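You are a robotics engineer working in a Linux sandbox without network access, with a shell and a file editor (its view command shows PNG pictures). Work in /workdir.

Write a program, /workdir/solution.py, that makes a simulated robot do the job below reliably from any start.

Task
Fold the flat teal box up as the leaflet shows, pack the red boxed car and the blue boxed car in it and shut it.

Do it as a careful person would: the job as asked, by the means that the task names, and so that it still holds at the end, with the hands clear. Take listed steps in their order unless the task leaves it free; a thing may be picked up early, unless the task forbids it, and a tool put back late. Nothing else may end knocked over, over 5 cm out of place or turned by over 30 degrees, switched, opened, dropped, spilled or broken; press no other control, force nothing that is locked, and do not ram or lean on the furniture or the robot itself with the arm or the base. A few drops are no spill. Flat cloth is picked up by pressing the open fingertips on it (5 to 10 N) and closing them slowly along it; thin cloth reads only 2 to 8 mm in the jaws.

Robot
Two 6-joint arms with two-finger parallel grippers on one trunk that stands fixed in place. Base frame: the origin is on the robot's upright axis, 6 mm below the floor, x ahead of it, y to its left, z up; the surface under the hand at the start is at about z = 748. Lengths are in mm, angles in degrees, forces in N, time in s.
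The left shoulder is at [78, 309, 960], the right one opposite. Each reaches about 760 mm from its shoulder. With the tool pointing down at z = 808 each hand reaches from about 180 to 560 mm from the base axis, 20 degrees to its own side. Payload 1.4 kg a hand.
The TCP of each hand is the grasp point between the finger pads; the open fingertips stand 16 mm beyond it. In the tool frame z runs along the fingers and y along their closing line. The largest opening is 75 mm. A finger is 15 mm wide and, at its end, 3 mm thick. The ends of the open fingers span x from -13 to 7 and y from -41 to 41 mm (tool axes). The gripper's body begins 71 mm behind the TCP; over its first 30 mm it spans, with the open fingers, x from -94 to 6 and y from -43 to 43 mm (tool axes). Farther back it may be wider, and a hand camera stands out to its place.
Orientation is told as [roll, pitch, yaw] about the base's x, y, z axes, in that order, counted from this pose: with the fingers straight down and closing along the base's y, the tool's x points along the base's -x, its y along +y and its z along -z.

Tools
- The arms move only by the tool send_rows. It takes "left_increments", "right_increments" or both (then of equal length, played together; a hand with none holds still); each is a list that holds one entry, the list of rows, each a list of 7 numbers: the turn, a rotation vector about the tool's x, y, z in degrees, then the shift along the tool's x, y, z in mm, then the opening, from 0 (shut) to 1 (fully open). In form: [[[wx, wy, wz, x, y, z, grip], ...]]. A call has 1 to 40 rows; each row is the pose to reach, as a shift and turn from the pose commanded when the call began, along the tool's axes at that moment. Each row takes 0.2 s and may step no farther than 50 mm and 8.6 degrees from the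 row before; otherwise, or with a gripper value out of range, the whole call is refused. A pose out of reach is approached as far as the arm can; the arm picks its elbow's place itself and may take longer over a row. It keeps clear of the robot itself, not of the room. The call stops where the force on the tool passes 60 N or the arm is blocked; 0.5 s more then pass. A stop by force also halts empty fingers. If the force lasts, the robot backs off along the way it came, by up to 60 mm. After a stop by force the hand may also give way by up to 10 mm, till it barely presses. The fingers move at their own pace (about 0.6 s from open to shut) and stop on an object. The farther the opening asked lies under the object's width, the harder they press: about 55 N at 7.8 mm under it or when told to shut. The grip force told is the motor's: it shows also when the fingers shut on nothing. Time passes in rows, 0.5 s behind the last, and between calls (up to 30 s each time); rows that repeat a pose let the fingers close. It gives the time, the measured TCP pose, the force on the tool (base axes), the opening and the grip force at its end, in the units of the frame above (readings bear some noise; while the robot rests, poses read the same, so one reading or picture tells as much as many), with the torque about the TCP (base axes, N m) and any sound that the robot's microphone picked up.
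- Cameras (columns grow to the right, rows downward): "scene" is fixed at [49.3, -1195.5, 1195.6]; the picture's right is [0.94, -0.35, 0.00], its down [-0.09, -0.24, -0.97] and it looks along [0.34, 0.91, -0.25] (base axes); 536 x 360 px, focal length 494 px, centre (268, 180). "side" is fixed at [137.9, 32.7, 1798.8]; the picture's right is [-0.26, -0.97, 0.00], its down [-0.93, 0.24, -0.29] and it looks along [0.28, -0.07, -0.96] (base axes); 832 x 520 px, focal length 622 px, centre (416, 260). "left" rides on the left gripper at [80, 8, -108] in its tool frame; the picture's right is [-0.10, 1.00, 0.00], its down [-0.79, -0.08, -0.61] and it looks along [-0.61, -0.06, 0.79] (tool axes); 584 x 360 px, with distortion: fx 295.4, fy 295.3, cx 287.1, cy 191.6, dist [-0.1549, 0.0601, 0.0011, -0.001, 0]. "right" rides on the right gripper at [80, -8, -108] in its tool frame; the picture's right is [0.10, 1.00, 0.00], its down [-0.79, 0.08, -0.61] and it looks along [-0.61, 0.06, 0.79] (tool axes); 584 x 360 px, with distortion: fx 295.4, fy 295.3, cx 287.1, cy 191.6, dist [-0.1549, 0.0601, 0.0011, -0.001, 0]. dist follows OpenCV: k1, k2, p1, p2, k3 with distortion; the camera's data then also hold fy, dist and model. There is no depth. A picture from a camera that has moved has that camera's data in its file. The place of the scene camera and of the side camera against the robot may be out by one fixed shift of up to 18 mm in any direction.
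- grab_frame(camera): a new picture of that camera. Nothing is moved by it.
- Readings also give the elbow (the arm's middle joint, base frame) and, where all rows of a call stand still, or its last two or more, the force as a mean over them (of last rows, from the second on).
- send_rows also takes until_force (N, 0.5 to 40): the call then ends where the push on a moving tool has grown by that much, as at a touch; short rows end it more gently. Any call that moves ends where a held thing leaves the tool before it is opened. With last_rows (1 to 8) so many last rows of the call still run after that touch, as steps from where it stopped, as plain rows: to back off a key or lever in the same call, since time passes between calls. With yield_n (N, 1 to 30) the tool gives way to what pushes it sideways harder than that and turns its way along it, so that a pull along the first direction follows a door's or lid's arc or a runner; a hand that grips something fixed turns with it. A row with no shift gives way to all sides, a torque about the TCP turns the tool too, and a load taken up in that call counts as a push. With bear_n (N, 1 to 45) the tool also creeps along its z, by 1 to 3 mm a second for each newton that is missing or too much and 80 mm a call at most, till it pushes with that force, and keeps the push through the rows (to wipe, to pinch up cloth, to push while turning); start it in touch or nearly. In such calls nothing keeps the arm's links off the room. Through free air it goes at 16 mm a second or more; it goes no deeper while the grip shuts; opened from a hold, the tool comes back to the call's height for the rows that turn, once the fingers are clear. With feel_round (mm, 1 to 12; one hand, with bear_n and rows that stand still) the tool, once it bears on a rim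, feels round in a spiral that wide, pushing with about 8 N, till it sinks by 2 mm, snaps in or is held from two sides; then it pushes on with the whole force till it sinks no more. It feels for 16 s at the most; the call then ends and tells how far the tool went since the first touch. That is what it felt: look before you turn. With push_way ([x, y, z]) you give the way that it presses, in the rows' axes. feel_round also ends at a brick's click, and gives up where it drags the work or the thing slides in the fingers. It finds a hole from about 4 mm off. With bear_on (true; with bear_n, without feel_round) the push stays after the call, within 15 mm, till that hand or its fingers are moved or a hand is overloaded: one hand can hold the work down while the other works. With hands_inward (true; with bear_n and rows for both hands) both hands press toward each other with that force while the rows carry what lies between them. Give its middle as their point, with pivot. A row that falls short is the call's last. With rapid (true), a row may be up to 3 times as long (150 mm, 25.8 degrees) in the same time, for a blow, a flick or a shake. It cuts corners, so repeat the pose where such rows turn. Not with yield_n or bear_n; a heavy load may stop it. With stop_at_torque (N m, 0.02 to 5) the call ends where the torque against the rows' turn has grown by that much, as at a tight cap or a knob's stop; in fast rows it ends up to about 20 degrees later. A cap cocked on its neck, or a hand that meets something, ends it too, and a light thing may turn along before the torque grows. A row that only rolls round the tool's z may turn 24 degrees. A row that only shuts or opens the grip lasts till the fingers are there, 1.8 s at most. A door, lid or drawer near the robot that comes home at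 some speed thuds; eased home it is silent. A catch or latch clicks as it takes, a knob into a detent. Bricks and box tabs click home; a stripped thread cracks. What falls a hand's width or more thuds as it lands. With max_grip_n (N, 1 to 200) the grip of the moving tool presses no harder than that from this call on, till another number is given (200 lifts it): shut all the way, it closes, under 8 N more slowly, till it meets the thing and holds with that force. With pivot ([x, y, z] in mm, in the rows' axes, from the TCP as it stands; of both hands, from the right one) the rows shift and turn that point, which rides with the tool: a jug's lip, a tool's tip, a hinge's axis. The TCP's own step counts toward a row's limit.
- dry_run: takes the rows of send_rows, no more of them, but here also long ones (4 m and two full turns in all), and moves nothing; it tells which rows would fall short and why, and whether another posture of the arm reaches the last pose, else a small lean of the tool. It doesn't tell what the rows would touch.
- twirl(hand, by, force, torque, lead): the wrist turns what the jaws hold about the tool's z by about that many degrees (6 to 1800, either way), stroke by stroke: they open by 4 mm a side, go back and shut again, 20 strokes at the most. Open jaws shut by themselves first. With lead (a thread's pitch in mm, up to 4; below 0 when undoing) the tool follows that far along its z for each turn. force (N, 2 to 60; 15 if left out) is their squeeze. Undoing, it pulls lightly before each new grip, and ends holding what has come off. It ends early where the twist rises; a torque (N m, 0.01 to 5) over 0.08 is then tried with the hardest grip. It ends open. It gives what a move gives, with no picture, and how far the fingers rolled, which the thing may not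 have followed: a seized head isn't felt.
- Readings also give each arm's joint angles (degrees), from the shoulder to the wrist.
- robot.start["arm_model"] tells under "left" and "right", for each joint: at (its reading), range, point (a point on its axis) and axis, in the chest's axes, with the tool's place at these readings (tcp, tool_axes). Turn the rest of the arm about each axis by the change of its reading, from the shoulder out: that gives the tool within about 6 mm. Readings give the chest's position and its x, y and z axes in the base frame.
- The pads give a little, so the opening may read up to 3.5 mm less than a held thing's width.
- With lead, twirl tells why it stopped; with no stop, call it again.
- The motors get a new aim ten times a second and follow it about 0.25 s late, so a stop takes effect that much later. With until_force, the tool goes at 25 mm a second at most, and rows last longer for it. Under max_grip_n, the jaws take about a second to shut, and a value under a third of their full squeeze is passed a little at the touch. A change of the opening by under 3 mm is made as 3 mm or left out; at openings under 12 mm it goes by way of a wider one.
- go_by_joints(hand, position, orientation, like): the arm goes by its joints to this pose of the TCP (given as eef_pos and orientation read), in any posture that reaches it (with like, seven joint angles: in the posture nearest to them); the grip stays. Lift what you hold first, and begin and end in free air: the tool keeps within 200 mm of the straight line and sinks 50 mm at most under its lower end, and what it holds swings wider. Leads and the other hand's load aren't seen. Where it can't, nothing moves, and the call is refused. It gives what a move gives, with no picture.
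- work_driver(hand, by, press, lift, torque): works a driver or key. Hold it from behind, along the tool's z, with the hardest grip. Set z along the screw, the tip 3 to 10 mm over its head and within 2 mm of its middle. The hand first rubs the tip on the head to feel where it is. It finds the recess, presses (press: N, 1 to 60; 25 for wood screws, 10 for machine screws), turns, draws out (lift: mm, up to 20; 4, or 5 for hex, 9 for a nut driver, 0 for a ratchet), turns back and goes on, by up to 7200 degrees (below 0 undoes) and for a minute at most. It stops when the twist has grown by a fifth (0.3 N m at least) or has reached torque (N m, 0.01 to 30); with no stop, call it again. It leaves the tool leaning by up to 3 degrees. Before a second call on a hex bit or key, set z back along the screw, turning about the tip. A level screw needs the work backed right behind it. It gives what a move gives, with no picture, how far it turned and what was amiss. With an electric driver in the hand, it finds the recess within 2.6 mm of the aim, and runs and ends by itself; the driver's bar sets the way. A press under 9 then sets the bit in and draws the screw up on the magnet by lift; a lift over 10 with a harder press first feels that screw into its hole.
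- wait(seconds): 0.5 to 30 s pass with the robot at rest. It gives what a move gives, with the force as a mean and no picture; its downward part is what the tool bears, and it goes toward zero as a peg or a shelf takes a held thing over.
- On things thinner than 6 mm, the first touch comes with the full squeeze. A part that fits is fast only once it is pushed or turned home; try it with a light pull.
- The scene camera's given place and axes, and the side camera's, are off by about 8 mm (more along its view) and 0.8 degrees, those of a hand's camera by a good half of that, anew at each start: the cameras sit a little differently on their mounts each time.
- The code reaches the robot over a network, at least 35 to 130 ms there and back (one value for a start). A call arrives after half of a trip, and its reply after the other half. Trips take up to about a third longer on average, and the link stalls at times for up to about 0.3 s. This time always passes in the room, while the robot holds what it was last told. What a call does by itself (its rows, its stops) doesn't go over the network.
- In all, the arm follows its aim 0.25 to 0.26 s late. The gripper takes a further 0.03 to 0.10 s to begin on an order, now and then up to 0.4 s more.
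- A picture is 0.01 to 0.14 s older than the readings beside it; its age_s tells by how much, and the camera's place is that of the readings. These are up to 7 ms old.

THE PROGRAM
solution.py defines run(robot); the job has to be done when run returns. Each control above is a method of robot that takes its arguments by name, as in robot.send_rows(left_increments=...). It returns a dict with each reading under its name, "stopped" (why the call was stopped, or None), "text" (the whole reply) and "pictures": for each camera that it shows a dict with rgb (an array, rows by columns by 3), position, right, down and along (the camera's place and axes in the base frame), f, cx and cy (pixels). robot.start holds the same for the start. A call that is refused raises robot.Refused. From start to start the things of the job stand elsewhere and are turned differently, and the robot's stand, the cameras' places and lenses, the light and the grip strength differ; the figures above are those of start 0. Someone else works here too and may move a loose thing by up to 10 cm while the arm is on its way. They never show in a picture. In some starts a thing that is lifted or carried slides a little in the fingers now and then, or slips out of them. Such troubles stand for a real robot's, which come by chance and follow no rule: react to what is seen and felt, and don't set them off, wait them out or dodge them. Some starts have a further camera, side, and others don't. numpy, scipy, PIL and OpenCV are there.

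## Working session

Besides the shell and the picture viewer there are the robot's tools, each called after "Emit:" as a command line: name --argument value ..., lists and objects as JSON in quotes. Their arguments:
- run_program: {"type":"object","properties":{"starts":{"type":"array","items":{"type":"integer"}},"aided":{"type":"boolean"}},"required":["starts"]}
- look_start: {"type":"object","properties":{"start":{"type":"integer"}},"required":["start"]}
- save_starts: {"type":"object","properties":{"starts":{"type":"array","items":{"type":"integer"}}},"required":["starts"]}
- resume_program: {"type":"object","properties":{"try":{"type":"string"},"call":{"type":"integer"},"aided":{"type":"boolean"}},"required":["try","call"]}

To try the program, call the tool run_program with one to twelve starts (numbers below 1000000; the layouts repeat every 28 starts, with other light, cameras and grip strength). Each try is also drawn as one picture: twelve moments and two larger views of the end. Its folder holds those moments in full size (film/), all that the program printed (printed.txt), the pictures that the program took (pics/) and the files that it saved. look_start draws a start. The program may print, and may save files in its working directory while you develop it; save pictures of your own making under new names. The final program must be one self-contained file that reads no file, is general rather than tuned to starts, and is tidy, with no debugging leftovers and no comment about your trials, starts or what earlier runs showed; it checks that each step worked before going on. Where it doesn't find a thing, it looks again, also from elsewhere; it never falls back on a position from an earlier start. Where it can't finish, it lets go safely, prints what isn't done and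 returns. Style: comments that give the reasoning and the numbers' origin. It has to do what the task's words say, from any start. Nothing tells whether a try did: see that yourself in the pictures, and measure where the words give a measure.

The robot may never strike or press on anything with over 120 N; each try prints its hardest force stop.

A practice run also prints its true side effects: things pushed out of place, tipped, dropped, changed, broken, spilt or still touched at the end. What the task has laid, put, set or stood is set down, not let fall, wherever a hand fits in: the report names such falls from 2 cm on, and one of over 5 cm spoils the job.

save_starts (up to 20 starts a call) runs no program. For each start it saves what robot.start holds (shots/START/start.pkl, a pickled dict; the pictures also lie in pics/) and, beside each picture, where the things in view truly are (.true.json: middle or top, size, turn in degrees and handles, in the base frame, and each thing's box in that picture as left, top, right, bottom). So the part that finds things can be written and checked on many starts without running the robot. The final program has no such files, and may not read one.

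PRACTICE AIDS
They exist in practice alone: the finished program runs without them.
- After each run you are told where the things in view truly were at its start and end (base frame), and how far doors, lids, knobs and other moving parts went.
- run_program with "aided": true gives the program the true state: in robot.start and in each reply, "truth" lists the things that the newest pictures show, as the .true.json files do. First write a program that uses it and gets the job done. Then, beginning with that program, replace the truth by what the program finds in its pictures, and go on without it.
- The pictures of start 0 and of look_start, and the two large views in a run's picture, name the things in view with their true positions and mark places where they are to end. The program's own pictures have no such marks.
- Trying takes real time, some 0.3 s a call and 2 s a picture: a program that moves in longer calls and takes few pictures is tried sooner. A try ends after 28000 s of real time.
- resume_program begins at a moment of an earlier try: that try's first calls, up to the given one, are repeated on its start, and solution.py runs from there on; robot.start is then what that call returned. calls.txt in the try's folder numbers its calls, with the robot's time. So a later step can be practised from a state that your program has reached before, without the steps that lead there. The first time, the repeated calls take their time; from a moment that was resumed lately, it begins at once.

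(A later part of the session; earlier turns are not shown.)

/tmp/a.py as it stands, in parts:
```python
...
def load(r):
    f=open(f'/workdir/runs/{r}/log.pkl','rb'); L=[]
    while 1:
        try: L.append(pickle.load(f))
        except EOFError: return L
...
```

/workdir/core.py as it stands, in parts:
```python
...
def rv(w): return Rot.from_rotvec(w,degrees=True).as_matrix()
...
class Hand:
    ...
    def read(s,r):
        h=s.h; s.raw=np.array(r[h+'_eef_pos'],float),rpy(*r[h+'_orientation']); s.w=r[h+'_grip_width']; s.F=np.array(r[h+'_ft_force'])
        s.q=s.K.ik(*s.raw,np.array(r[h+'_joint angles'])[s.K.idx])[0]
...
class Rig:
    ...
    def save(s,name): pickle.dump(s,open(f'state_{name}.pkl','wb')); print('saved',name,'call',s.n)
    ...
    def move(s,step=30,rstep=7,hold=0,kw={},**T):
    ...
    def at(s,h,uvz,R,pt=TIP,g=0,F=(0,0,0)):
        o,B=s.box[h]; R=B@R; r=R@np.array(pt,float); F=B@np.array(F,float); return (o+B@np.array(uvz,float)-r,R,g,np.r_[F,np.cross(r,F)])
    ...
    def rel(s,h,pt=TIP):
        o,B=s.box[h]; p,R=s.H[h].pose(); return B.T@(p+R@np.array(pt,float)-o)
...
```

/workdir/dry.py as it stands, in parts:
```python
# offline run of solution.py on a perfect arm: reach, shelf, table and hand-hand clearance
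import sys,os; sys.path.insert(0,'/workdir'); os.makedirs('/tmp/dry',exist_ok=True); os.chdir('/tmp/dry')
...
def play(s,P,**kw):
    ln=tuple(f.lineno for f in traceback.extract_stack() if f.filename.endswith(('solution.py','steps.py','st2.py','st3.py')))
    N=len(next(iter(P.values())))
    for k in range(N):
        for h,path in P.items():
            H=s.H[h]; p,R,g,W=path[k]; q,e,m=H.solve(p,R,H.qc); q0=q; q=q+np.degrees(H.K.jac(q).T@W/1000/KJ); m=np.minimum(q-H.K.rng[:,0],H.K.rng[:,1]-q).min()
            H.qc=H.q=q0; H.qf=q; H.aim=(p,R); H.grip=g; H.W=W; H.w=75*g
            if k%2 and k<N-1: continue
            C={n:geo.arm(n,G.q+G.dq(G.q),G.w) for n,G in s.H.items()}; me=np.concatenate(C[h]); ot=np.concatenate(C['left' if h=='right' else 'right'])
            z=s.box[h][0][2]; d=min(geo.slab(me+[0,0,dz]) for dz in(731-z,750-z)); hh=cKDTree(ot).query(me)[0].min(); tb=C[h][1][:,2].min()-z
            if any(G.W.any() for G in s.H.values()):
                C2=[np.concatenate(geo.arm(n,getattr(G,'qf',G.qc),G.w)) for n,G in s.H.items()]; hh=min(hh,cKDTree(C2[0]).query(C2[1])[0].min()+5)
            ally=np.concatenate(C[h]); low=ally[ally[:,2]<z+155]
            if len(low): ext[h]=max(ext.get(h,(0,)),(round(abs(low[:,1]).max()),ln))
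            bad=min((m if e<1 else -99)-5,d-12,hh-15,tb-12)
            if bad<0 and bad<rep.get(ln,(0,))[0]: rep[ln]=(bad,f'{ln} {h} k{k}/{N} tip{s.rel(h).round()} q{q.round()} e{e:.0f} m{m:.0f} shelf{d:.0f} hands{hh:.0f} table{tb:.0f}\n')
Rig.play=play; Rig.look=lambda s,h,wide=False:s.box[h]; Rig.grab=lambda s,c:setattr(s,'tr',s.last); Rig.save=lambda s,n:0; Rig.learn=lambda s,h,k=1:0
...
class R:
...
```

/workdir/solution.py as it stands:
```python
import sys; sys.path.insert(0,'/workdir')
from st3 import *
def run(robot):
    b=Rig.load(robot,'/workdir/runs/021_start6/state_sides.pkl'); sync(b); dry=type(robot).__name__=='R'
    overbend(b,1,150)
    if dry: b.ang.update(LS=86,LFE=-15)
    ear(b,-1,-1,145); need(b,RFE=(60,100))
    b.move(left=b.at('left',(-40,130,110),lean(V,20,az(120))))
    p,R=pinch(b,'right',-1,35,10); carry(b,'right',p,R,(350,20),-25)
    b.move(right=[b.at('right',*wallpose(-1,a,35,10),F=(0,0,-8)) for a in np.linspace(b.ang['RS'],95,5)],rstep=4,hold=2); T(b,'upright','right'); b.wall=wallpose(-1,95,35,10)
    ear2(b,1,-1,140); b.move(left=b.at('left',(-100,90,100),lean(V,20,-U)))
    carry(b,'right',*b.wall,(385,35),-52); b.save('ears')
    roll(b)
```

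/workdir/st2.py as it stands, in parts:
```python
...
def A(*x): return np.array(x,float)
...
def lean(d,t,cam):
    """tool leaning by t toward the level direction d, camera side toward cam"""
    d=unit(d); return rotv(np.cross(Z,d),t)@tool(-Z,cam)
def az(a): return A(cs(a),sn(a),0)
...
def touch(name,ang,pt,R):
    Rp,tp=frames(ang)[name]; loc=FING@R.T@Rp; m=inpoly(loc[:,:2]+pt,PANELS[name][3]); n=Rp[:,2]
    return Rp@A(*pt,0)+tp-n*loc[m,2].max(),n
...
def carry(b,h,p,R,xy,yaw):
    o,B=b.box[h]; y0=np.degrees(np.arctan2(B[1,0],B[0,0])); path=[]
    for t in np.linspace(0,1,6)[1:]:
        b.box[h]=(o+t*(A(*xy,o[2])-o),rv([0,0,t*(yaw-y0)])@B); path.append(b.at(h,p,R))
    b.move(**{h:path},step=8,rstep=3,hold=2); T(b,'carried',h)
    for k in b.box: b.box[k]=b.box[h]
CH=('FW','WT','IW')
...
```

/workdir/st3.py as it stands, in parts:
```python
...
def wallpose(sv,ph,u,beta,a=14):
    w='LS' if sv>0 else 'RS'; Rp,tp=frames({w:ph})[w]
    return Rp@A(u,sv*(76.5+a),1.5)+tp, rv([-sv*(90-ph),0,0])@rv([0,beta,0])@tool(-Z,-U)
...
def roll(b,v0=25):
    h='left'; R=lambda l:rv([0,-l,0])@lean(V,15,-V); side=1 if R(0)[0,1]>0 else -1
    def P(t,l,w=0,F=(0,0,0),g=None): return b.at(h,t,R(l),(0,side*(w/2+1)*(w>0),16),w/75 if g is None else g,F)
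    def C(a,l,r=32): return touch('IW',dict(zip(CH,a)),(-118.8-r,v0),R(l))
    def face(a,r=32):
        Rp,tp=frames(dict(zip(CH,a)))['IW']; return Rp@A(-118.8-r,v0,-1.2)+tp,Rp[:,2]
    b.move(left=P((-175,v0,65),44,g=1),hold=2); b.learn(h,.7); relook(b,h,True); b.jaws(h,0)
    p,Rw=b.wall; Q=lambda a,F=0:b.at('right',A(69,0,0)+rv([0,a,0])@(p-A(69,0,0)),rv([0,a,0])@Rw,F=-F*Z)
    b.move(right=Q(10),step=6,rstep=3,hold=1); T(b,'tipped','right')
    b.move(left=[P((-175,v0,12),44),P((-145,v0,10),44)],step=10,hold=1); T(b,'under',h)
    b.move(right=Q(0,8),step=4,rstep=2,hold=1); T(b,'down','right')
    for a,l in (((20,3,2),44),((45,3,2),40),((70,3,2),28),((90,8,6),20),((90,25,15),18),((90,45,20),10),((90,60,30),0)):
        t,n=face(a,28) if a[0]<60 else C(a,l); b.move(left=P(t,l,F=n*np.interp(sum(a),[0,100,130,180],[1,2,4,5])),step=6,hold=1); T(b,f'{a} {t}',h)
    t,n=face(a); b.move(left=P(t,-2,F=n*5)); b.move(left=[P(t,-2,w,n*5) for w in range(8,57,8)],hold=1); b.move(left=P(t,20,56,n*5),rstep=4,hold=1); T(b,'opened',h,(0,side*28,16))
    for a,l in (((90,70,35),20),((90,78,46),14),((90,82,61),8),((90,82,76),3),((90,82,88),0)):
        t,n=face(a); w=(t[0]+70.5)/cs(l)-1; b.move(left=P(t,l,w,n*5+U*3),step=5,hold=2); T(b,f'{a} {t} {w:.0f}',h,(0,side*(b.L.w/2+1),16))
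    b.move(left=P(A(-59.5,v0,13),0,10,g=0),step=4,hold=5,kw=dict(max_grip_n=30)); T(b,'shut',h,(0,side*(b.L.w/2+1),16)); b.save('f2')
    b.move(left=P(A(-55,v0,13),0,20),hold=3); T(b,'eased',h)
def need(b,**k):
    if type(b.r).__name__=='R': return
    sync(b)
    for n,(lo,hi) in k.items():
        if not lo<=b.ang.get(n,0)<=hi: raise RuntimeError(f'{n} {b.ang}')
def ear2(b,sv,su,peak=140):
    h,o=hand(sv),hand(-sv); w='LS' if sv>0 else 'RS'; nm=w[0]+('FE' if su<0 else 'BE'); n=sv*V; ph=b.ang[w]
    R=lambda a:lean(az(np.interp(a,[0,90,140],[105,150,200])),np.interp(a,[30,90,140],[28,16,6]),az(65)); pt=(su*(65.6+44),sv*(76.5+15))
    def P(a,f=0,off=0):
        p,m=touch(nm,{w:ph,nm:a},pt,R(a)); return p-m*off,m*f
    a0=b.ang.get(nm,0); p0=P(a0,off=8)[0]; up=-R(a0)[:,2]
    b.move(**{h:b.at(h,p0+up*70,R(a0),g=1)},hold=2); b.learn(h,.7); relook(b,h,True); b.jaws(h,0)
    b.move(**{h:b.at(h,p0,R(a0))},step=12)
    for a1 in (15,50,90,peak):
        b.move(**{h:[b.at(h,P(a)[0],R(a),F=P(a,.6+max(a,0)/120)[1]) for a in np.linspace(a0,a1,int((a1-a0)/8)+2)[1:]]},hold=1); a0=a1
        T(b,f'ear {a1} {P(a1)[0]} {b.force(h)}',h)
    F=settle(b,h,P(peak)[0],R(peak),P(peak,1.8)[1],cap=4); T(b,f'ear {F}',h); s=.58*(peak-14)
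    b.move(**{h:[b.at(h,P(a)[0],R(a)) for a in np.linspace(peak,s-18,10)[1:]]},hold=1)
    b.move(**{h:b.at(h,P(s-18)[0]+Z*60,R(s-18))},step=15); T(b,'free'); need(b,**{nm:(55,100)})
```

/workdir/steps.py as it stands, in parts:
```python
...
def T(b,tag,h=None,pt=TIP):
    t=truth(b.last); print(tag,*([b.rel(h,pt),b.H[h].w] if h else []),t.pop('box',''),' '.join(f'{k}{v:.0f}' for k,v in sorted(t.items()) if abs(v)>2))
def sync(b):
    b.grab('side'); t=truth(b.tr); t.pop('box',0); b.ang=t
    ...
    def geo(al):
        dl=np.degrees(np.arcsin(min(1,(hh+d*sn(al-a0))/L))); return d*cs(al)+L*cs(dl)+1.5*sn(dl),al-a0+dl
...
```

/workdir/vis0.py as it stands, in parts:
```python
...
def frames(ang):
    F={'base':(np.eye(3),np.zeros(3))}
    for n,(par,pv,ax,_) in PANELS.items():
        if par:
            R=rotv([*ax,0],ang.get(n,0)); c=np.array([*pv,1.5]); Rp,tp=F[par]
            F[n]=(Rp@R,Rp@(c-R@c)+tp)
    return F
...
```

View /workdir/v/a.png

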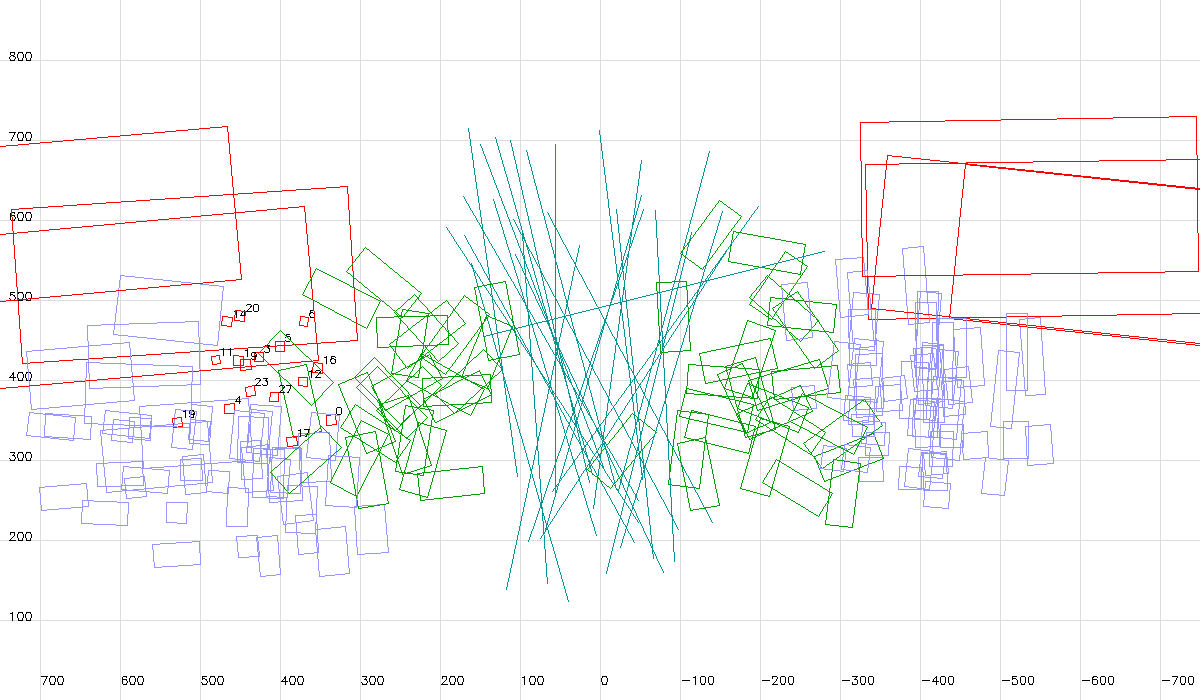

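```bash
cd /workdir && python3 - <<'E'
s=open('geo.py').read()
s+='''def room(P,z):
    """clearance to the zones where other things stand in some layout"""
    def d(*a): a=np.array(a); return (np.linalg.norm(np.maximum(a,0),axis=0)+np.minimum(a.max(0),0)).min()
    x,y,h=P[:,0],P[:,1],P[:,2]-z
    return min(d(315-x,328-y,h-173),d(445+.6*h-x,300-abs(y),h-265),d(265-y,h-28),d(y+225,h-28),d(608+.55*h-x,h-265))
'''
open('geo.py','w').write(s)
s=open('dry.py').read()
i=s.index("            ally="); j=s.index("            bad=min(")
s=s[:i]+"            rm=geo.room(me,z)\n"+s[j:]
s=s.replace("tb-12)","tb-12,rm-8)").replace("table{tb:.0f}","table{tb:.0f} room{rm:.0f}").replace(" {ext}","")
open('dry.py','w').write(s)
s=open('st3.py').read()
s=s.replace("R=lambda a:lean(az(np.interp(a,[0,90,140],[105,150,200])),np.interp(a,[30,90,140],[28,16,6]),az(65)); pt=(su*(65.6+44),sv*(76.5+15))","R=lambda a:lean(az(125),np.interp(a,[40,110],[24,8]),az(np.interp(a,[40,130],[265,215]))); pt=lambda a:(su*(65.6+45),sv*(76.5+np.interp(a,[50,100],[15,22])))").replace("touch(nm,{w:ph,nm:a},pt,R(a))","touch(nm,{w:ph,nm:a},pt(a),R(a))")
open('st3.py','w').write(s)
s=open('solution.py').read()
s=s.replace("(350,20),-25)","(392,40),-52)").replace("; b.move(left=b.at('left',(-100,90,100),lean(V,20,-U)))\n    carry(b,'right',*b.wall,(385,35),-52);",";")
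open('solution.py','w').write(s)
E
python3 dry.py
```

```text
(11, 49) left k0/1 tip[-121.  127.   79.] q[-1. 42. 88. 61. 66. 24.] e0 m27 shelf174 hands179 table112 room-5
(11, 50) left k2/6 tip[-113.  115.   47.] q[ 1. 45. 92. 54. 66. 26.] e0 m34 shelf163 hands160 table80 room-8
(12, 26) left k0/1 tip[-175.   25.   65.] q[ -9.  20. 144.  12.  44.  20.] e0 m31 shelf7 hands171 table72 room-15
(12, 29) left k4/11 tip[-175.   25.   21.] q[ -9.  31. 144.  -0.  44.  20.] e0 m31 shelf4 hands213 table28 room-44
(12, 32) left k0/5 tip[-144.   25.   15.] q[ -3.  34. 142.  -6.  45.  28.] e0 m33 shelf23 hands163 table22 room-23
dry done
```

```bash
cd /workdir && python3 - <<'E'
s=open('st3.py').read()
s=s.replace("R=lambda l:rv([0,-l,0])@lean(V,15,-V)","R=lambda l:rv([0,-l,0])@lean(V,np.interp(l,[20,36],[15,3]),-V)").replace("(-175,v0,65),44","(-178,v0,65),25").replace("Q(10)","Q(15)").replace("[P((-175,v0,12),44),P((-145,v0,10),44)]","[P((-168,v0,35),30),P((-160,v0,18),36),P((-139,v0,16),36)]").replace("((20,3,2),44),((45,3,2),40)","((25,3,2),36),((45,3,2),34)").replace("[40,110],[24,8]","[0,40,110],[18,22,8]").replace("lean(az(125)","lean(az(135)")
open('st3.py','w').write(s)
E
sed -i 's/(392,40),-52/(388,30),-50/' solution.py; python3 dry.py
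```

```text
(12, 29) left k6/10 tip[-153.   25.   17.] q[  6.  22. 155. -19.  63.  44.] e0 m20 shelf-3 hands193 table51 room20
(12, 32) left k4/5 tip[-140.   25.   35.] q[  8.  18. 153. -14.  63.  47.] e0 m22 shelf5 hands135 table68 room37
dry done
```

```bash
cd /workdir && sed -i 's/\[15,3\]/[15,8]/' st3.py; sed -i 's/(388,30),-50/(400,38),-54/' solution.py; python3 dry.py
```

```text
(12, 26) left k0/1 tip[-178.   25.   65.] q[ -0.  19. 133.  29.  61.  27.] e0 m42 shelf45 hands157 table98 room6
(12, 29) left k6/10 tip[-153.   25.   17.] q[  0.  28. 142.  -2.  56.  32.] e0 m33 shelf29 hands196 table44 room-7
(12, 32) left k0/5 tip[-139.   25.   21.] q[  2.  28. 141.  -2.  56.  34.] e0 m34 shelf37 hands143 table48 room0
dry done
```

```bash
cd /workdir && sed -i 's/(400,38),-54/(388,36),-54/' solution.py; python3 dry.py
```

```text
(12, 26) left k0/1 tip[-178.   25.   65.] q[ -0.  16. 136.  28.  62.  27.] e0 m39 shelf35 hands157 table98 room8
(12, 29) left k6/10 tip[-153.   25.   17.] q[  1.  27. 145.  -4.  56.  32.] e0 m30 shelf17 hands196 table44 room-3
(12, 32) left k0/5 tip[-139.   25.   21.] q[  3.  26. 144.  -4.  56.  35.] e0 m31 shelf25 hands143 table48 room2
dry done
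```

Emit:
resume_program --try "021_start6" --call 148 --aided true

```text
start 6: the program ran to its end; ended at 400 s after 76 calls; force stops 0; side effects: car box right side is still touched; car box left front ear is still touched; picture: runs/031_start6/film.png
truly, at the start (base frame, mm): flat teal box middle [438.0, -33.0, 737.0], turned -83.0 degrees; boxed car middle [379.0, 178.0, 750.0], turned -63.0 degrees; flat teal box inside top [440.0, -33.0, 738.0], turned -83.0 degrees; boxed car middle [303.0, -311.0, 751.0], turned -69.0 degrees; carburetor middle [279.0, -494.0, 747.0], turned -96.0 degrees; block battery middle [338.0, 425.0, 745.0], turned -96.0 degrees; knurled top nut middle [337.0, 501.0, 746.0], turned 174.0 degrees; battery cover middle [329.0, 346.0, 747.0], turned -96.0 degrees; crank pulley middle [293.0, -415.0, 744.0], turned -96.0 degrees; square mast middle [473.0, 370.0, 815.0], turned -96.0 degrees; white lamp pod middle [344.0, 591.0, 747.0], turned -96.0 degrees; finned valve cover middle [388.0, -506.0, 745.0], turned -96.0 degrees; intake manifold middle [402.0, -427.0, 746.0], turned -96.0 degrees; start tree base middle [487.0, 539.0, 754.0], turned -96.0 degrees; model engine leaflet middle [551.0, -656.0, 868.0], turned -96.0 degrees
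truly, at the end (base frame, mm): flat teal box middle [388.0, 41.0, 738.0], turned -144.0 degrees; boxed car middle [487.0, 216.0, 750.0], turned 0.0 degrees; flat teal box inside top [389.0, 39.0, 739.0], turned -144.0 degrees; boxed car middle [303.0, -311.0, 751.0], turned -69.0 degrees; flat teal box right side middle [327.0, -4.0, 759.0], turned to 93.2 degrees (shut 90.0, open 0.0); flat teal box left front ear middle [383.0, 140.0, 758.0], turned to 47.8 degrees (shut 90.0, open 0.0); flat teal box front wall middle [335.0, 114.0, 738.0], turned to -3.6 degrees (shut 90.0, open 0.0); flat teal box wall top middle [320.0, 134.0, 738.0], turned to 28.9 degrees (shut 90.0, open 0.0); flat teal box right back ear middle [380.0, -77.0, 758.0], turned to 0.2 degrees (shut 90.0, open 0.0); flat teal box inner wall middle [307.0, 152.0, 749.0], turned to -0.5 degrees (shut 90.0, open 0.0); flat teal box right front ear middle [305.0, 71.0, 759.0], turned to 72.5 degrees (shut 90.0, open 0.0); flat teal box left side middle [448.0, 84.0, 759.0], turned to 95.6 degrees (shut 90.0, open 0.0); flat teal box back wall middle [441.0, -33.0, 737.0], turned to 0.9 degrees (shut 90.0, open 0.0); flat teal box right lid wing middle [422.0, -156.0, 737.0], turned to 0.0 degrees (shut 90.0, open 0.0); flat teal box left back ear middle [504.0, 14.0, 758.0], turned to -9.6 degrees (shut 90.0, open 0.0); flat teal box lid middle [492.0, -102.0, 737.0], turned to 0.1 degrees (shut 90.0, open 0.0)
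truly, parts that move: flat teal box left side turns from 90 (shut) to 0 (open) degrees: 66.7 at the start, 66.7 to 145.3 on the way, 95.6 at the end; flat teal box right side turns from 90 (shut) to 0 (open) degrees: 71 at the start, 66.1 to 93.6 on the way, 93.2 at the end; flat teal box back wall turns from 90 (shut) to 0 (open) degrees: -0 at the start, -0 to 2.7 on the way, 0.9 at the end; flat teal box front wall turns from 90 (shut) to 0 (open) degrees: 0 at the start, -8.2 to 2.8 on the way, -3.6 at the end; flat teal box left front ear turns from 90 (shut) to 0 (open) degrees: 0 at the start, -24.6 to 153.5 on the way, 47.8 at the end; flat teal box left back ear turns from 90 (shut) to 0 (open) degrees: 0.1 at the start, -24.5 to 0.1 on the way, -9.6 at the end; flat teal box right back ear turns from 90 (shut) to 0 (open) degrees: 0.1 at the start, 0.1 to 0.2 on the way, 0.2 at the end; flat teal box right front ear turns from 90 (shut) to 0 (open) degrees: 0 at the start, 0 to 149.7 on the way, 72.5 at the end
-0.6] [-36.   49.4  31.7] 0.0 [384.0, 39.0, 737.0, -53.0, 0] LBE-10 LFE154 LS85 RFE77 RS92
ear [-0.   0.4 -1.6] [-42.   38.6  30.9] 0.0 [384.0, 39.0, 737.0, -53.0, 0] LBE-10 LFE138 LS87 RFE77 RS92
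free [384.0, 39.0, 737.0, -53.0, 0] LBE-10 LFE78 LS81 RFE77 RS92
saved ears call 201
look left 185 222 d [2.8 2.  0.6] [-0.9 -0.5 -0.1]
tipped [ 46.2 -65.7  36. ] 2.2 [387.0, 38.0, 763.0, -53.0, 15] BW3 FW-8 LFE78 LID12 LS81 RFE77 RS94
under [-144.9   24.    15.1] 0.0 [387.0, 38.0, 763.0, -53.0, 15] BW3 FW-8 LFE78 LID12 LS81 RFE76 RS94
down [ 39.5 -65.   18.2] 2.5 [386.0, 41.0, 739.0, -53.0, 2] FW2 IW13 LFE78 LS81 RFE76 RS92 WT18
(25, 3, 2) [-139.6   25.    34.5] [-145.8   25.1   28.7] 0.0 [386.0, 41.0, 739.0, -53.0, 2] FW3 IW13 LFE78 LS81 RFE76 RS92 WT26
(45, 3, 2) [-124.    25.    56.7] [-132.6   25.    50. ] 0.0 [386.0, 41.0, 739.0, -53.0, 2] FW3 IW12 LBE-10 LFE78 LS81 RFE76 RS92 WT51
(70, 3, 2) [-97.7  25.   78.3] [-91.1  29.9  85.8] 0.0 [386.0, 41.0, 738.0, -53.0, 1] FW-6 LBE-10 LFE78 LS81 RFE76 RS93 WT29
(90, 8, 6) [-64.2  25.   83.3] [-53.3  32.7  88.4] 0.0 [386.0, 41.0, 738.0, -53.0, 1] FW-6 LBE-10 LFE78 LS81 RFE75 RS93 WT29
(90, 25, 15) [-48.4  25.   77.6] [-37.9  34.   79.1] 0.0 [386.0, 41.0, 738.0, -53.0, 1] FW-6 LBE-10 LFE78 LS81 RFE75 RS93 WT29
(90, 45, 20) [-36.5  25.   65.8] [-30.4  35.   59.5] 0.0 [386.0, 41.0, 738.0, -53.0, 1] FW-5 LBE-10 LFE78 LS81 RFE75 RS93 WT29
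(90, 60, 30) [-31.   25.   50.6] [-35.   34.2  37.1] 0.0 [386.0, 41.0, 738.0, -53.0, 1] FW-5 LBE-10 LFE78 LS81 RFE75 RS93 WT29
opened [-42.3  24.3  44.9] 55.6 [387.0, 41.0, 738.0, -53.0, 1] FW-5 LBE-10 LFE36 LS99 RFE74 RS93 WT29
(90, 70, 35) [-30.9  25.   41.1] 41 [-48.5  21.7  41.7] 40.9 [388.0, 41.0, 738.0, -54.0, 1] FW-4 LBE-10 LFE42 LS97 RFE74 RS93 WT29
(90, 78, 46) [-34.2  25.   30.2] 36 [-52.2  21.3  36.5] 36.5 [388.0, 41.0, 738.0, -54.0, 1] FW-4 LBE-10 LFE43 LS97 RFE73 RS93 WT29
(90, 82, 61) [-40.8  25.   21.4] 29 [-59.1  20.3  31.4] 28.8 [388.0, 41.0, 738.0, -54.0, 1] FW-4 LBE-10 LFE45 LS97 RFE73 RS93 WT29
(90, 82, 76) [-47.7  25.   16.7] 22 [-66.5  19.5  28.4] 22.0 [388.0, 41.0, 738.0, -54.0, 1] FW-4 LBE-10 LFE45 LS96 RFE73 RS93 WT29
(90, 82, 88) [-54.   25.   14.3] 16 [-73.1  18.8  27.4] 16.0 [388.0, 41.0, 738.0, -54.0, 1] FW-4 LBE-10 LFE46 LS96 RFE73 RS93 WT29
shut [-84.5  16.6  29.2] 0.0 [388.0, 41.0, 738.0, -54.0, 1] FW-4 LBE-10 LFE50 LS95 RFE72 RS93 WT29
saved f2 call 223
eased [-79.5  17.1  27.2] 20.2 [388.0, 41.0, 738.0, -54.0, 1] FW-4 LBE-10 LFE48 LS96 RFE72 RS93 WT29
```

```bash
cd /workdir && head -22 runs/031_start6/printed.txt | cut -c1-200
```

```text
look left 161 163 d [-0.   0.1  0.4] [-0.2  0.  -0.2]
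look right 84 86 d [-0.4  5.2  0.6] [-0.6 -0.1 -0.7]
peak [-0.3 46.4 23. ] 0.0 [359.0, -1.0, 737.0, 0.0, 0] LBE-24 LFE-25 LS145 RS71
free [359.0, -1.0, 737.0, 0.0, 0] LBE-10 LFE-10 LS81 RS71
look right 201 209 d [0.1 1.  0.9] [-0.3  0.3  0.1]
look left 120 122 d [ 1.3 -0.  -0.5] [-0.2  0.1 -0.1]
ear 90 [-72.7 -50.1  35.4] [-66.7 -50.   37.8] 0.0 [359.0, -1.0, 737.0, 0.0, 0] LBE-10 LFE-10 LS81 RFE93 RS83
ear 145 [-41.2 -57.8  32.8] [-39.  -66.9  32.2] 0.0 [359.0, -1.0, 737.0, 0.0, 0] LBE-10 LFE-10 LS81 RFE150 RS68
ear [ 0.2  0.5 -0.7] [-40.2 -57.2  33.4] 0.0 [359.0, -1.0, 737.0, 0.0, 0] LBE-10 LFE-10 LS81 RFE138 RS68
free [359.0, -1.0, 737.0, 0.0, 0] LBE-10 LFE-10 LS81 RFE78 RS66
look right 108 123 d [-2.7  2.8 -1.1] [-2.6 -1.5 -2.8]
pinched [ 38.3 -82.9  15.9] 2.2 [362.0, 5.0, 737.0, -2.0, 0] LBE-10 LFE-10 LS80 RFE78 RS68
carried [ 38.5 -75.1  15.8] 2.0 [382.0, 39.0, 737.0, -52.0, 1] LBE-10 LFE-10 LS80 RFE77 RS67
upright [ 39.5 -67.8  17.5] 2.5 [384.0, 39.0, 737.0, -53.0, 0] LBE-10 LFE-10 LS80 RFE77 RS92
look left 122 142 d [ 4.9 10.1 -3.1] [3.7 2.  0.5]
ear 15 [-111.    74.5   17. ] [ 0.  -0.   1.6] [-113.6   73.1   13.1] 0.0 [384.0, 39.0, 737.0, -53.0, 0] LBE-10 LFE14 LS80 RFE77 RS92
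ear 50 [-99.1  48.7  21.3] [-0.   0.4  1.5] [-98.7  47.2  18.6] 0.0 [384.0, 39.0, 737.0, -53.0, 0] LBE-10 LFE48 LS79 RFE77 RS92
ear 90 [-81.1  35.5  29.2] [0.8 0.3 2. ] [-80.4  37.7  25.1] 0.0 [384.0, 39.0, 737.0, -53.0, 0] LBE-10 LFE84 LS81 RFE77 RS92
ear 140 [-42.   38.8  30. ] [ 0.6 -0.1 -0.6] [-36.   49.4  31.7] 0.0 [384.0, 39.0, 737.0, -53.0, 0] LBE-10 LFE154 LS85 RFE77 RS92
ear [-0.   0.4 -1.6] [-42.   38.6  30.9] 0.0 [384.0, 39.0, 737.0, -53.0, 0] LBE-10 LFE138 LS87 RFE77 RS92
free [384.0, 39.0, 737.0, -53.0, 0] LBE-10 LFE78 LS81 RFE77 RS92
saved ears call 201
```

```bash
cd /workdir && python3 - <<'E'
s=open('st3.py').read()
s=s.replace("p,Rw=b.wall; Q=","p,Rw=wallpose(-1,80,35,10); b.move(right=b.at('right',p,Rw),rstep=4); Q=").replace("Q(0,8)","Q(0,2)")
s=s.replace("        t,n=face(a,28) if a[0]<60 else C(a,l);","        if a[1]==8: b.move(right=b.at('right',*wallpose(-1,94,35,10),F=-5*Z),rstep=3,hold=1); T(b,'upright'); need(b,FW=(50,90))\n        t,n=face(a,25) if a[0]<60 else C(a,l,25 if a[0]<80 else 32);")
open('st3.py','w').write(s)
E
cat > solution.py <<'E'
import sys; sys.path.insert(0,'/workdir')
from st3 import *
def run(robot):
    b=Rig.load(robot,'/workdir/runs/031_start6/state_ears.pkl'); sync(b); dry=type(robot).__name__=='R'
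    roll(b)
E
```

```text
(no output)
```

Emit:
resume_program --try "031_start6" --call 201 --aided true

```text
start 6: the program ran to its end; ended at 403 s after 27 calls; force stops 0; side effects: car box inner is still touched; car box right side is still touched; picture: runs/032_start6/film.png
truly, at the start (base frame, mm): flat teal box middle [438.0, -33.0, 737.0], turned -83.0 degrees; boxed car middle [379.0, 178.0, 750.0], turned -63.0 degrees; flat teal box inside top [440.0, -33.0, 738.0], turned -83.0 degrees; boxed car middle [303.0, -311.0, 751.0], turned -69.0 degrees; carburetor middle [279.0, -494.0, 747.0], turned -96.0 degrees; block battery middle [338.0, 425.0, 745.0], turned -96.0 degrees; knurled top nut middle [337.0, 501.0, 746.0], turned 174.0 degrees; battery cover middle [329.0, 346.0, 747.0], turned -96.0 degrees; crank pulley middle [293.0, -415.0, 744.0], turned -96.0 degrees; square mast middle [473.0, 370.0, 815.0], turned -96.0 degrees; white lamp pod middle [344.0, 591.0, 747.0], turned -96.0 degrees; finned valve cover middle [388.0, -506.0, 745.0], turned -96.0 degrees; intake manifold middle [402.0, -427.0, 746.0], turned -96.0 degrees; start tree base middle [487.0, 539.0, 754.0], turned -96.0 degrees; model engine leaflet middle [551.0, -656.0, 868.0], turned -96.0 degrees
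truly, at the end (base frame, mm): flat teal box middle [389.0, 37.0, 737.0], turned -144.0 degrees; boxed car middle [487.0, 216.0, 750.0], turned 0.0 degrees; flat teal box inside top [390.0, 35.0, 738.0], turned -144.0 degrees; boxed car middle [303.0, -311.0, 751.0], turned -69.0 degrees; flat teal box left front ear middle [391.0, 120.0, 760.0], turned to 89.5 degrees (shut 90.0, open 0.0); flat teal box wall top middle [349.0, 91.0, 783.0], turned to 37.2 degrees (shut 90.0, open 0.0); flat teal box inner wall middle [356.0, 82.0, 766.0], turned to 116.0 degrees (shut 90.0, open 0.0); flat teal box right side middle [328.0, -8.0, 758.0], turned to 92.2 degrees (shut 90.0, open 0.0); flat teal box front wall middle [348.0, 93.0, 758.0], turned to 89.1 degrees (shut 90.0, open 0.0); flat teal box right back ear middle [380.0, -81.0, 758.0], turned to -0.4 degrees (shut 90.0, open 0.0); flat teal box left side middle [452.0, 82.0, 758.0], turned to 86.8 degrees (shut 90.0, open 0.0); flat teal box right front ear middle [311.0, 61.0, 757.0], turned to 90.0 degrees (shut 90.0, open 0.0); flat teal box back wall middle [442.0, -37.0, 737.0], turned to 0.0 degrees (shut 90.0, open 0.0); flat teal box right lid wing middle [423.0, -160.0, 737.0], turned to 1.5 degrees (shut 90.0, open 0.0); flat teal box left back ear middle [508.0, 12.0, 758.0], turned to -9.6 degrees (shut 90.0, open 0.0); flat teal box lid middle [492.0, -106.0, 737.0], turned to -0.0 degrees (shut 90.0, open 0.0)
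truly, parts that move: flat teal box left side turns from 90 (shut) to 0 (open) degrees: 66.7 at the start, 66.7 to 145.3 on the way, 86.8 at the end; flat teal box right side turns from 90 (shut) to 0 (open) degrees: 71 at the start, 66.1 to 92.5 on the way, 92.2 at the end; flat teal box back wall turns from 90 (shut) to 0 (open) degrees: -0 at the start, -0 to 3 on the way, 0 at the end; flat teal box front wall turns from 90 (shut) to 0 (open) degrees: 0 at the start, -1.3 to 90.6 on the way, 89.1 at the end; flat teal box left front ear turns from 90 (shut) to 0 (open) degrees: 0 at the start, -24.6 to 153.5 on the way, 89.5 at the end; flat teal box left back ear turns from 90 (shut) to 0 (open) degrees: 0.1 at the start, -24.5 to 0.1 on the way, -9.6 at the end; flat teal box right back ear turns from 90 (shut) to 0 (open) degrees: 0.1 at the start, -0.4 to 0.1 on the way, -0.4 at the end; flat teal box right front ear turns from 90 (shut) to 0 (open) degrees: 0 at the start, 0 to 149.7 on the way, 90 at the end
look left 182 221 d [2.9 2.  0.8] [-0.9 -0.4 -0.1]
tipped [ 44.2 -71.5  35.6] 2.0 [384.0, 37.0, 764.0, -53.0, 15] BW3 LFE78 LID12 LS81 RFE77 RS81
under [-141.1   24.9   17.3] 0.0 [384.0, 37.0, 764.0, -53.0, 15] BW3 LFE78 LID12 LS81 RFE77 RS81
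down [ 39.1 -70.6  18.3] 2.0 [385.0, 37.0, 749.0, -55.0, 8] BW3 FW12 IW6 LFE78 LS81 RFE77 RS89 RW2 WT7
(25, 3, 2) [-137.   25.   33.] [-141.6   23.3   30.4] 0.0 [385.0, 37.0, 750.0, -55.0, 8] BW3 FW14 IW7 LBE-10 LFE78 LID2 LS81 RFE77 RS89 RW2 WT8
(45, 3, 2) [-122.1   25.    54.4] [-126.6   24.    52.7] 0.0 [385.0, 37.0, 746.0, -55.0, 5] BW2 FW32 IW8 LBE-10 LFE78 LS81 RFE79 RS86 RW2 WT9
(70, 3, 2) [-96.7  25.   71.3] [-98.6  26.8  72. ] 0.0 [386.0, 38.0, 742.0, -55.0, 3] FW57 IW6 LBE-10 LFE81 LS79 RFE83 RS83 WT8
upright [387.0, 37.0, 738.0, -54.0, 1] FW61 IW5 LBE-10 LFE82 LS79 RFE89 RS92 WT6
(90, 8, 6) [-64.2  25.   83.3] [-67.1  27.3  82.1] 0.0 [387.0, 37.0, 738.0, -54.0, 1] FW85 IW5 LBE-10 LFE88 LS77 RFE89 RS92 WT6
(90, 25, 15) [-48.4  25.   77.6] [-50.7  27.4  78.5] 0.0 [389.0, 36.0, 737.0, -54.0, 0] FW91 IW12 LBE-10 LFE92 LS77 RFE90 RS92 WT15
(90, 45, 20) [-36.5  25.   65.8] [-38.1  27.3  68.6] 0.0 [389.0, 36.0, 737.0, -54.0, 0] FW91 IW14 LBE-10 LFE97 LS78 RFE90 RS92 WT40
(90, 60, 30) [-31.   25.   50.6] [-33.9  27.3  57.7] 0.0 [389.0, 36.0, 737.0, -54.0, 0] FW91 IW45 LBE-10 LFE96 LS78 RFE90 RS92 WT35
opened [-29.5  28.9  45.5] 56.5 [389.0, 36.0, 737.0, -54.0, 0] FW86 IW68 LBE-10 LFE89 LS80 RFE90 RS92 WT37
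(90, 70, 35) [-30.9  25.   41.1] 41 [-27.5  28.3  44.2] 41.2 [389.0, 37.0, 737.0, -54.0, 0] FW89 IW70 LBE-10 LFE92 LS81 RFE90 RS92 WT37
(90, 78, 46) [-34.2  25.   30.2] 36 [-31.7  27.3  38.2] 35.8 [389.0, 37.0, 737.0, -54.0, 0] FW88 IW85 LBE-10 LFE90 LS82 RFE90 RS92 WT34
(90, 82, 61) [-40.8  25.   21.4] 29 [-36.4  27.3  33.2] 29.9 [389.0, 37.0, 737.0, -54.0, 0] FW88 IW98 LBE-10 LFE89 LS83 RFE90 RS92 WT32
(90, 82, 76) [-47.7  25.   16.7] 22 [-43.8  26.9  30.2] 22.7 [389.0, 37.0, 737.0, -54.0, 0] FW89 IW110 LBE-10 LFE89 LS84 RFE90 RS92 WT33
(90, 82, 88) [-54.   25.   14.3] 16 [-49.2  26.6  29.3] 17.3 [389.0, 37.0, 737.0, -54.0, 0] FW89 IW117 LBE-10 LFE90 LS86 RFE90 RS92 WT38
shut [-53.7  27.9  28.8] 10.6 [389.0, 37.0, 737.0, -54.0, 0] FW91 IW125 LBE-10 LFE90 LS87 RFE90 RS92 WT45
saved f2 call 227
eased [-57.5  27.1  26.1] 20.5 [389.0, 37.0, 737.0, -54.0, 0] FW89 IW116 LBE-10 LFE90 LS87 RFE90 RS92 WT37
```

```bash
cd /workdir && python3 - <<'E'
s=open('st3.py').read()
i=s.index("    for a,l in (((25,3,2),36)"); j=s.index("def need")
s=s[:i]+'''    for a,l in (((25,3,2),36),((45,3,2),34),((70,3,2),28)):
        t,n=face(a,25); b.move(left=P(t,l,F=n*2),step=6,hold=1)
    b.move(right=b.at('right',*wallpose(-1,94,35,10),F=-5*Z),rstep=3,hold=1); T(b,'upright'); need(b,FW=(50,90)); b.save('f1')
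def roll2(b,v0=25):
    h='left'; R=lambda l:rv([0,-l,0])@lean(V,np.interp(l,[20,36],[15,8]),-V); side=1 if R(0)[0,1]>0 else -1
    def P(t,l,w=0,F=(0,0,0),g=None): return b.at(h,t,R(l),(0,side*(w/2+1)*(w>0),16),w/75 if g is None else g,F)
    def C(a,l,r=32): return touch('IW',dict(zip(CH,a)),(-118.8-r,v0),R(l))
    def face(a,r=32):
        Rp,tp=frames(dict(zip(CH,a)))['IW']; return Rp@A(-118.8-r,v0,-1.2)+tp,Rp[:,2]
    f=np.zeros(3)
    def go(t,l,w,F,tag):
        b.move(left=P(t,l,w,F+f),step=5,hold=1); pt=(0,side*(b.L.w/2+1)*(w>0),16); T(b,f'{tag} {t} {f}',h,pt)
        f[:]=f*.8+.25*(t-b.rel(h,pt)); f[:]*=min(1,8/np.linalg.norm(f))
    for a,l,F in (((90,8,6),20,3),((90,30,12),18,5),((90,55,12),10,6),((90,80,12),0,6)):
        t,n=C(a,l,18); go(t,l,0,n*F,a)
    f[:]=0; go(A(-55,v0,48),0,0,-Z*7,'near'); go(A(-55,v0,47),0,0,-Z*18,'press'); f[:]=0
    a=(90,84,12); t,n=face(a); go(t,-2,0,n*4,'out'); b.move(left=[P(t,-2,w,n*4+f) for w in range(8,57,8)],hold=1); go(t,15,56,n*4,'opened')
    for a,l in (((90,88,22),15),((90,88,37),12),((90,88,52),8),((90,85,70),3),((90,72,95),0)):
        t,n=face(a); w=(t[0]+70.5)/cs(l)-1; go(t,l,w,n*4+U*3,a)
    b.move(left=P(A(-59.5,v0,15),0,10,f,g=0),step=4,hold=5,kw=dict(max_grip_n=30)); T(b,'shut',h,(0,side*(b.L.w/2+1),16)); b.save('f2')
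    b.move(left=P(A(-55,v0,15),0,20),hold=3); T(b,'eased',h)
'''+s[j:]
open('st3.py','w').write(s)
E
echo "    roll2(b)" >> solution.py; python3 dry.py
```

```text
(5, 26) left k0/1 tip[-178.   25.   65.] q[  0.  18. 133.  28.  62.  28.] e0 m42 shelf45 hands148 table101 room8
(5, 29) left k6/10 tip[-153.   25.   17.] q[  1.  27. 143.  -3.  57.  33.] e0 m32 shelf27 hands208 table47 room-3
(5, 32) left k0/4 tip[-138.   25.   22.] q[  3.  27. 141.  -3.  57.  36.] e0 m34 shelf35 hands164 table52 room5
(6, 46, 42) left k4/6 tip[-55.  25.  47.] q[21. 52. 86. 52. 85. 50.] e0 m36 shelf152 hands15 table101 room100
(6, 47, 42) left k4/7 tip[-34.  25.  45.] q[23. 54. 76. 63. 81. 52.] e0 m25 shelf167 hands15 table97 room112
(6, 47) left k4/8 tip[-51.  25.  45.] q[22. 51. 81. 62. 80. 51.] e0 m26 shelf157 hands15 table97 room97
dry done
```

Emit:
resume_program --try "031_start6" --call 201 --aided true

```text
start 6: the program ran to its end; ended at 407 s after 29 calls; force stops 0; side effects: car box right side is still touched; car box inner is still touched; picture: runs/033_start6/film.png
truly, at the start (base frame, mm): flat teal box middle [438.0, -33.0, 737.0], turned -83.0 degrees; boxed car middle [379.0, 178.0, 750.0], turned -63.0 degrees; flat teal box inside top [440.0, -33.0, 738.0], turned -83.0 degrees; boxed car middle [303.0, -311.0, 751.0], turned -69.0 degrees; carburetor middle [279.0, -494.0, 747.0], turned -96.0 degrees; block battery middle [338.0, 425.0, 745.0], turned -96.0 degrees; knurled top nut middle [337.0, 501.0, 746.0], turned 174.0 degrees; battery cover middle [329.0, 346.0, 747.0], turned -96.0 degrees; crank pulley middle [293.0, -415.0, 744.0], turned -96.0 degrees; square mast middle [473.0, 370.0, 815.0], turned -96.0 degrees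; white lamp pod middle [344.0, 591.0, 747.0], turned -96.0 degrees; finned valve cover middle [388.0, -506.0, 745.0], turned -96.0 degrees; intake manifold middle [402.0, -427.0, 746.0], turned -96.0 degrees; start tree base middle [487.0, 539.0, 754.0], turned -96.0 degrees; model engine leaflet middle [551.0, -656.0, 868.0], turned -96.0 degrees
truly, at the end (base frame, mm): flat teal box middle [404.0, 22.0, 737.0], turned -148.0 degrees; boxed car middle [487.0, 216.0, 750.0], turned 0.0 degrees; flat teal box inside top [405.0, 21.0, 738.0], turned -148.0 degrees; boxed car middle [303.0, -311.0, 751.0], turned -69.0 degrees; flat teal box front wall middle [367.0, 80.0, 758.0], turned to 90.2 degrees (shut 90.0, open 0.0); flat teal box right side middle [340.0, -19.0, 758.0], turned to 92.2 degrees (shut 90.0, open 0.0); flat teal box wall top middle [367.0, 80.0, 783.0], turned to 11.1 degrees (shut 90.0, open 0.0); flat teal box left front ear middle [415.0, 106.0, 764.0], turned to 91.2 degrees (shut 90.0, open 0.0); flat teal box inner wall middle [371.0, 74.0, 807.0], turned to 4.8 degrees (shut 90.0, open 0.0); flat teal box right back ear middle [388.0, -95.0, 758.0], turned to -0.4 degrees (shut 90.0, open 0.0); flat teal box right front ear middle [328.0, 51.0, 757.0], turned to 90.3 degrees (shut 90.0, open 0.0); flat teal box back wall middle [453.0, -55.0, 737.0], turned to 0.0 degrees (shut 90.0, open 0.0); flat teal box left side middle [472.0, 66.0, 758.0], turned to 77.4 degrees (shut 90.0, open 0.0); flat teal box right lid wing middle [426.0, -176.0, 737.0], turned to 1.5 degrees (shut 90.0, open 0.0); flat teal box lid middle [498.0, -127.0, 737.0], turned to -0.0 degrees (shut 90.0, open 0.0); flat teal box left back ear middle [524.0, -8.0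, 757.0], turned to -9.6 degrees (shut 90.0, open 0.0)
truly, parts that move: flat teal box right side turns from 90 (shut) to 0 (open) degrees: 92.5 at the start, 80.7 to 92.5 on the way, 92.2 at the end; flat teal box right back ear turns from 90 (shut) to 0 (open) degrees: 0.1 at the start, -0.4 to 0.2 on the way, -0.4 at the end; flat teal box left front ear turns from 90 (shut) to 0 (open) degrees: 78.3 at the start, 78.3 to 92.9 on the way, 91.2 at the end; flat teal box back wall turns from 90 (shut) to 0 (open) degrees: 0.3 at the start, 0 to 3 on the way, 0 at the end; flat teal box front wall turns from 90 (shut) to 0 (open) degrees: -1.2 at the start, -1.3 to 90.8 on the way, 90.2 at the end; flat teal box wall top turns from 90 (shut) to 0 (open) degrees: 0.9 at the start, 0.9 to 17.3 on the way, 11.1 at the end; flat teal box right front ear turns from 90 (shut) to 0 (open) degrees: 77.4 at the start, 77.4 to 90.3 on the way, 90.3 at the end; flat teal box inner wall turns from 90 (shut) to 0 (open) degrees: 0 at the start, 0 to 9.9 on the way, 4.8 at the end
 0.6] [-0.8 -0.5 -0.1]
tipped [ 44.9 -71.1  35.4] 2.0 [385.0, 37.0, 764.0, -53.0, 15] BW3 LFE78 LID12 LS81 RFE77 RS81
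under [-140.6   24.9   18.3] 0.0 [385.0, 37.0, 764.0, -53.0, 15] BW3 LFE78 LID12 LS81 RFE77 RS81
down [ 38.4 -69.6  18.3] 2.0 [385.0, 39.0, 749.0, -55.0, 8] BW3 FW13 IW6 LFE78 LID2 LS81 RFE77 RS89 RW2 WT7
upright [387.0, 37.0, 738.0, -55.0, 1] FW62 IW4 LBE-10 LFE82 LS78 RFE89 RS92 WT5
saved f1 call 214
(90, 8, 6) [-67.6  25.   69.7] [0. 0. 0.] [-63.   27.5  76.4] 0.0 [390.0, 37.0, 737.0, -54.0, 0] FW88 IW5 LBE-10 LFE89 LS77 RFE90 RS92 WT6
(90, 30, 12) [-56.3  25.   66.2] [-1.1 -0.6 -1.7] [-62.2  28.1  62.8] 0.0 [390.0, 37.0, 737.0, -54.0, 0] FW90 IW4 LBE-10 LFE91 LS77 RFE90 RS92 WT7
(90, 55, 12) [-48.1  25.   58.4] [ 0.6 -1.3 -0.5] [-63.   26.2  53.5] 0.0 [391.0, 37.0, 737.0, -54.0, 0] FW91 IW3 LBE-10 LFE91 LS77 RFE90 RS92 WT7
(90, 80, 12) [-44.1  25.   47.8] [ 4.2 -1.3  0.9] [-61.2  26.   54.1] 0.0 [391.0, 37.0, 737.0, -54.0, 0] FW91 IW7 LBE-10 LFE92 LS77 RFE90 RS92 WT13
near [-55.  25.  48.] [0. 0. 0.] [-67.   29.4  42.7] 0.0 [391.0, 37.0, 737.0, -54.0, 0] FW91 IW9 LBE-10 LFE92 LS77 RFE90 RS92 WT11
press [-55.  25.  47.] [ 3.  -1.1  1.3] [-70.9  34.9  25.7] 0.0 [391.0, 37.0, 737.0, -54.0, 0] FW91 IW9 LBE-10 LFE92 LS77 RFE90 RS92 WT15
out [-30.   25.   44.5] [0. 0. 0.] [-66.2  32.1  33.3] 0.0 [393.0, 35.0, 737.0, -55.0, 0] FW91 IW10 LBE-10 LFE93 LS77 RFE90 RS92 WT17
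opened [-30.   25.   44.5] [ 7.5 -1.5  2.3] [-41.9  33.6  35.5] 55.1 [404.0, 22.0, 737.0, -58.0, 0] FW91 LBE-10 LFE91 LS77 RFE90 RS92 WT7
(90, 88, 22) [-31.1  25.   36.2] [ 6.9 -2.6  3.1] [-41.5  32.3  36.4] 38.7 [404.0, 22.0, 737.0, -58.0, 0] FW91 LBE-10 LFE91 LS77 RFE90 RS92 WT6
(90, 88, 37) [-34.3  25.   28.5] [ 7.  -3.3  2.1] [-41.6  32.   36.4] 34.9 [404.0, 22.0, 737.0, -58.0, 0] FW91 LBE-10 LFE91 LS77 RFE90 RS92 WT6
(90, 88, 52) [-39.5  25.   21.9] [ 6.9 -4.1 -0.3] [-42.6  31.2  35.8] 29.2 [404.0, 22.0, 737.0, -58.0, 0] FW91 LBE-10 LFE91 LS77 RFE90 RS92 WT7
(90, 85, 70) [-46.2  25.   17.1] [ 5.7 -4.4 -3.4] [-46.   22.1  23.6] 22.1 [404.0, 22.0, 737.0, -58.0, 0] FW91 IW4 LBE-10 LFE92 LS77 RFE90 RS92 WT13
(90, 72, 95) [-52.6  25.   16. ] [ 4.6 -2.8 -4.3] [-50.6  22.   16.7] 16.9 [404.0, 22.0, 737.0, -58.0, 0] FW91 IW5 LBE-10 LFE92 LS77 RFE90 RS92 WT14
shut [-55.2  25.1  13. ] 0.0 [404.0, 22.0, 737.0, -58.0, 0] FW91 IW7 LBE-10 LFE92 LS77 RFE90 RS92 WT14
saved f2 call 229
eased [-68.7  24.3  14.1] 20.0 [404.0, 22.0, 737.0, -58.0, 0] FW90 IW5 LBE-10 LFE91 LS77 RFE90 RS92 WT11
```

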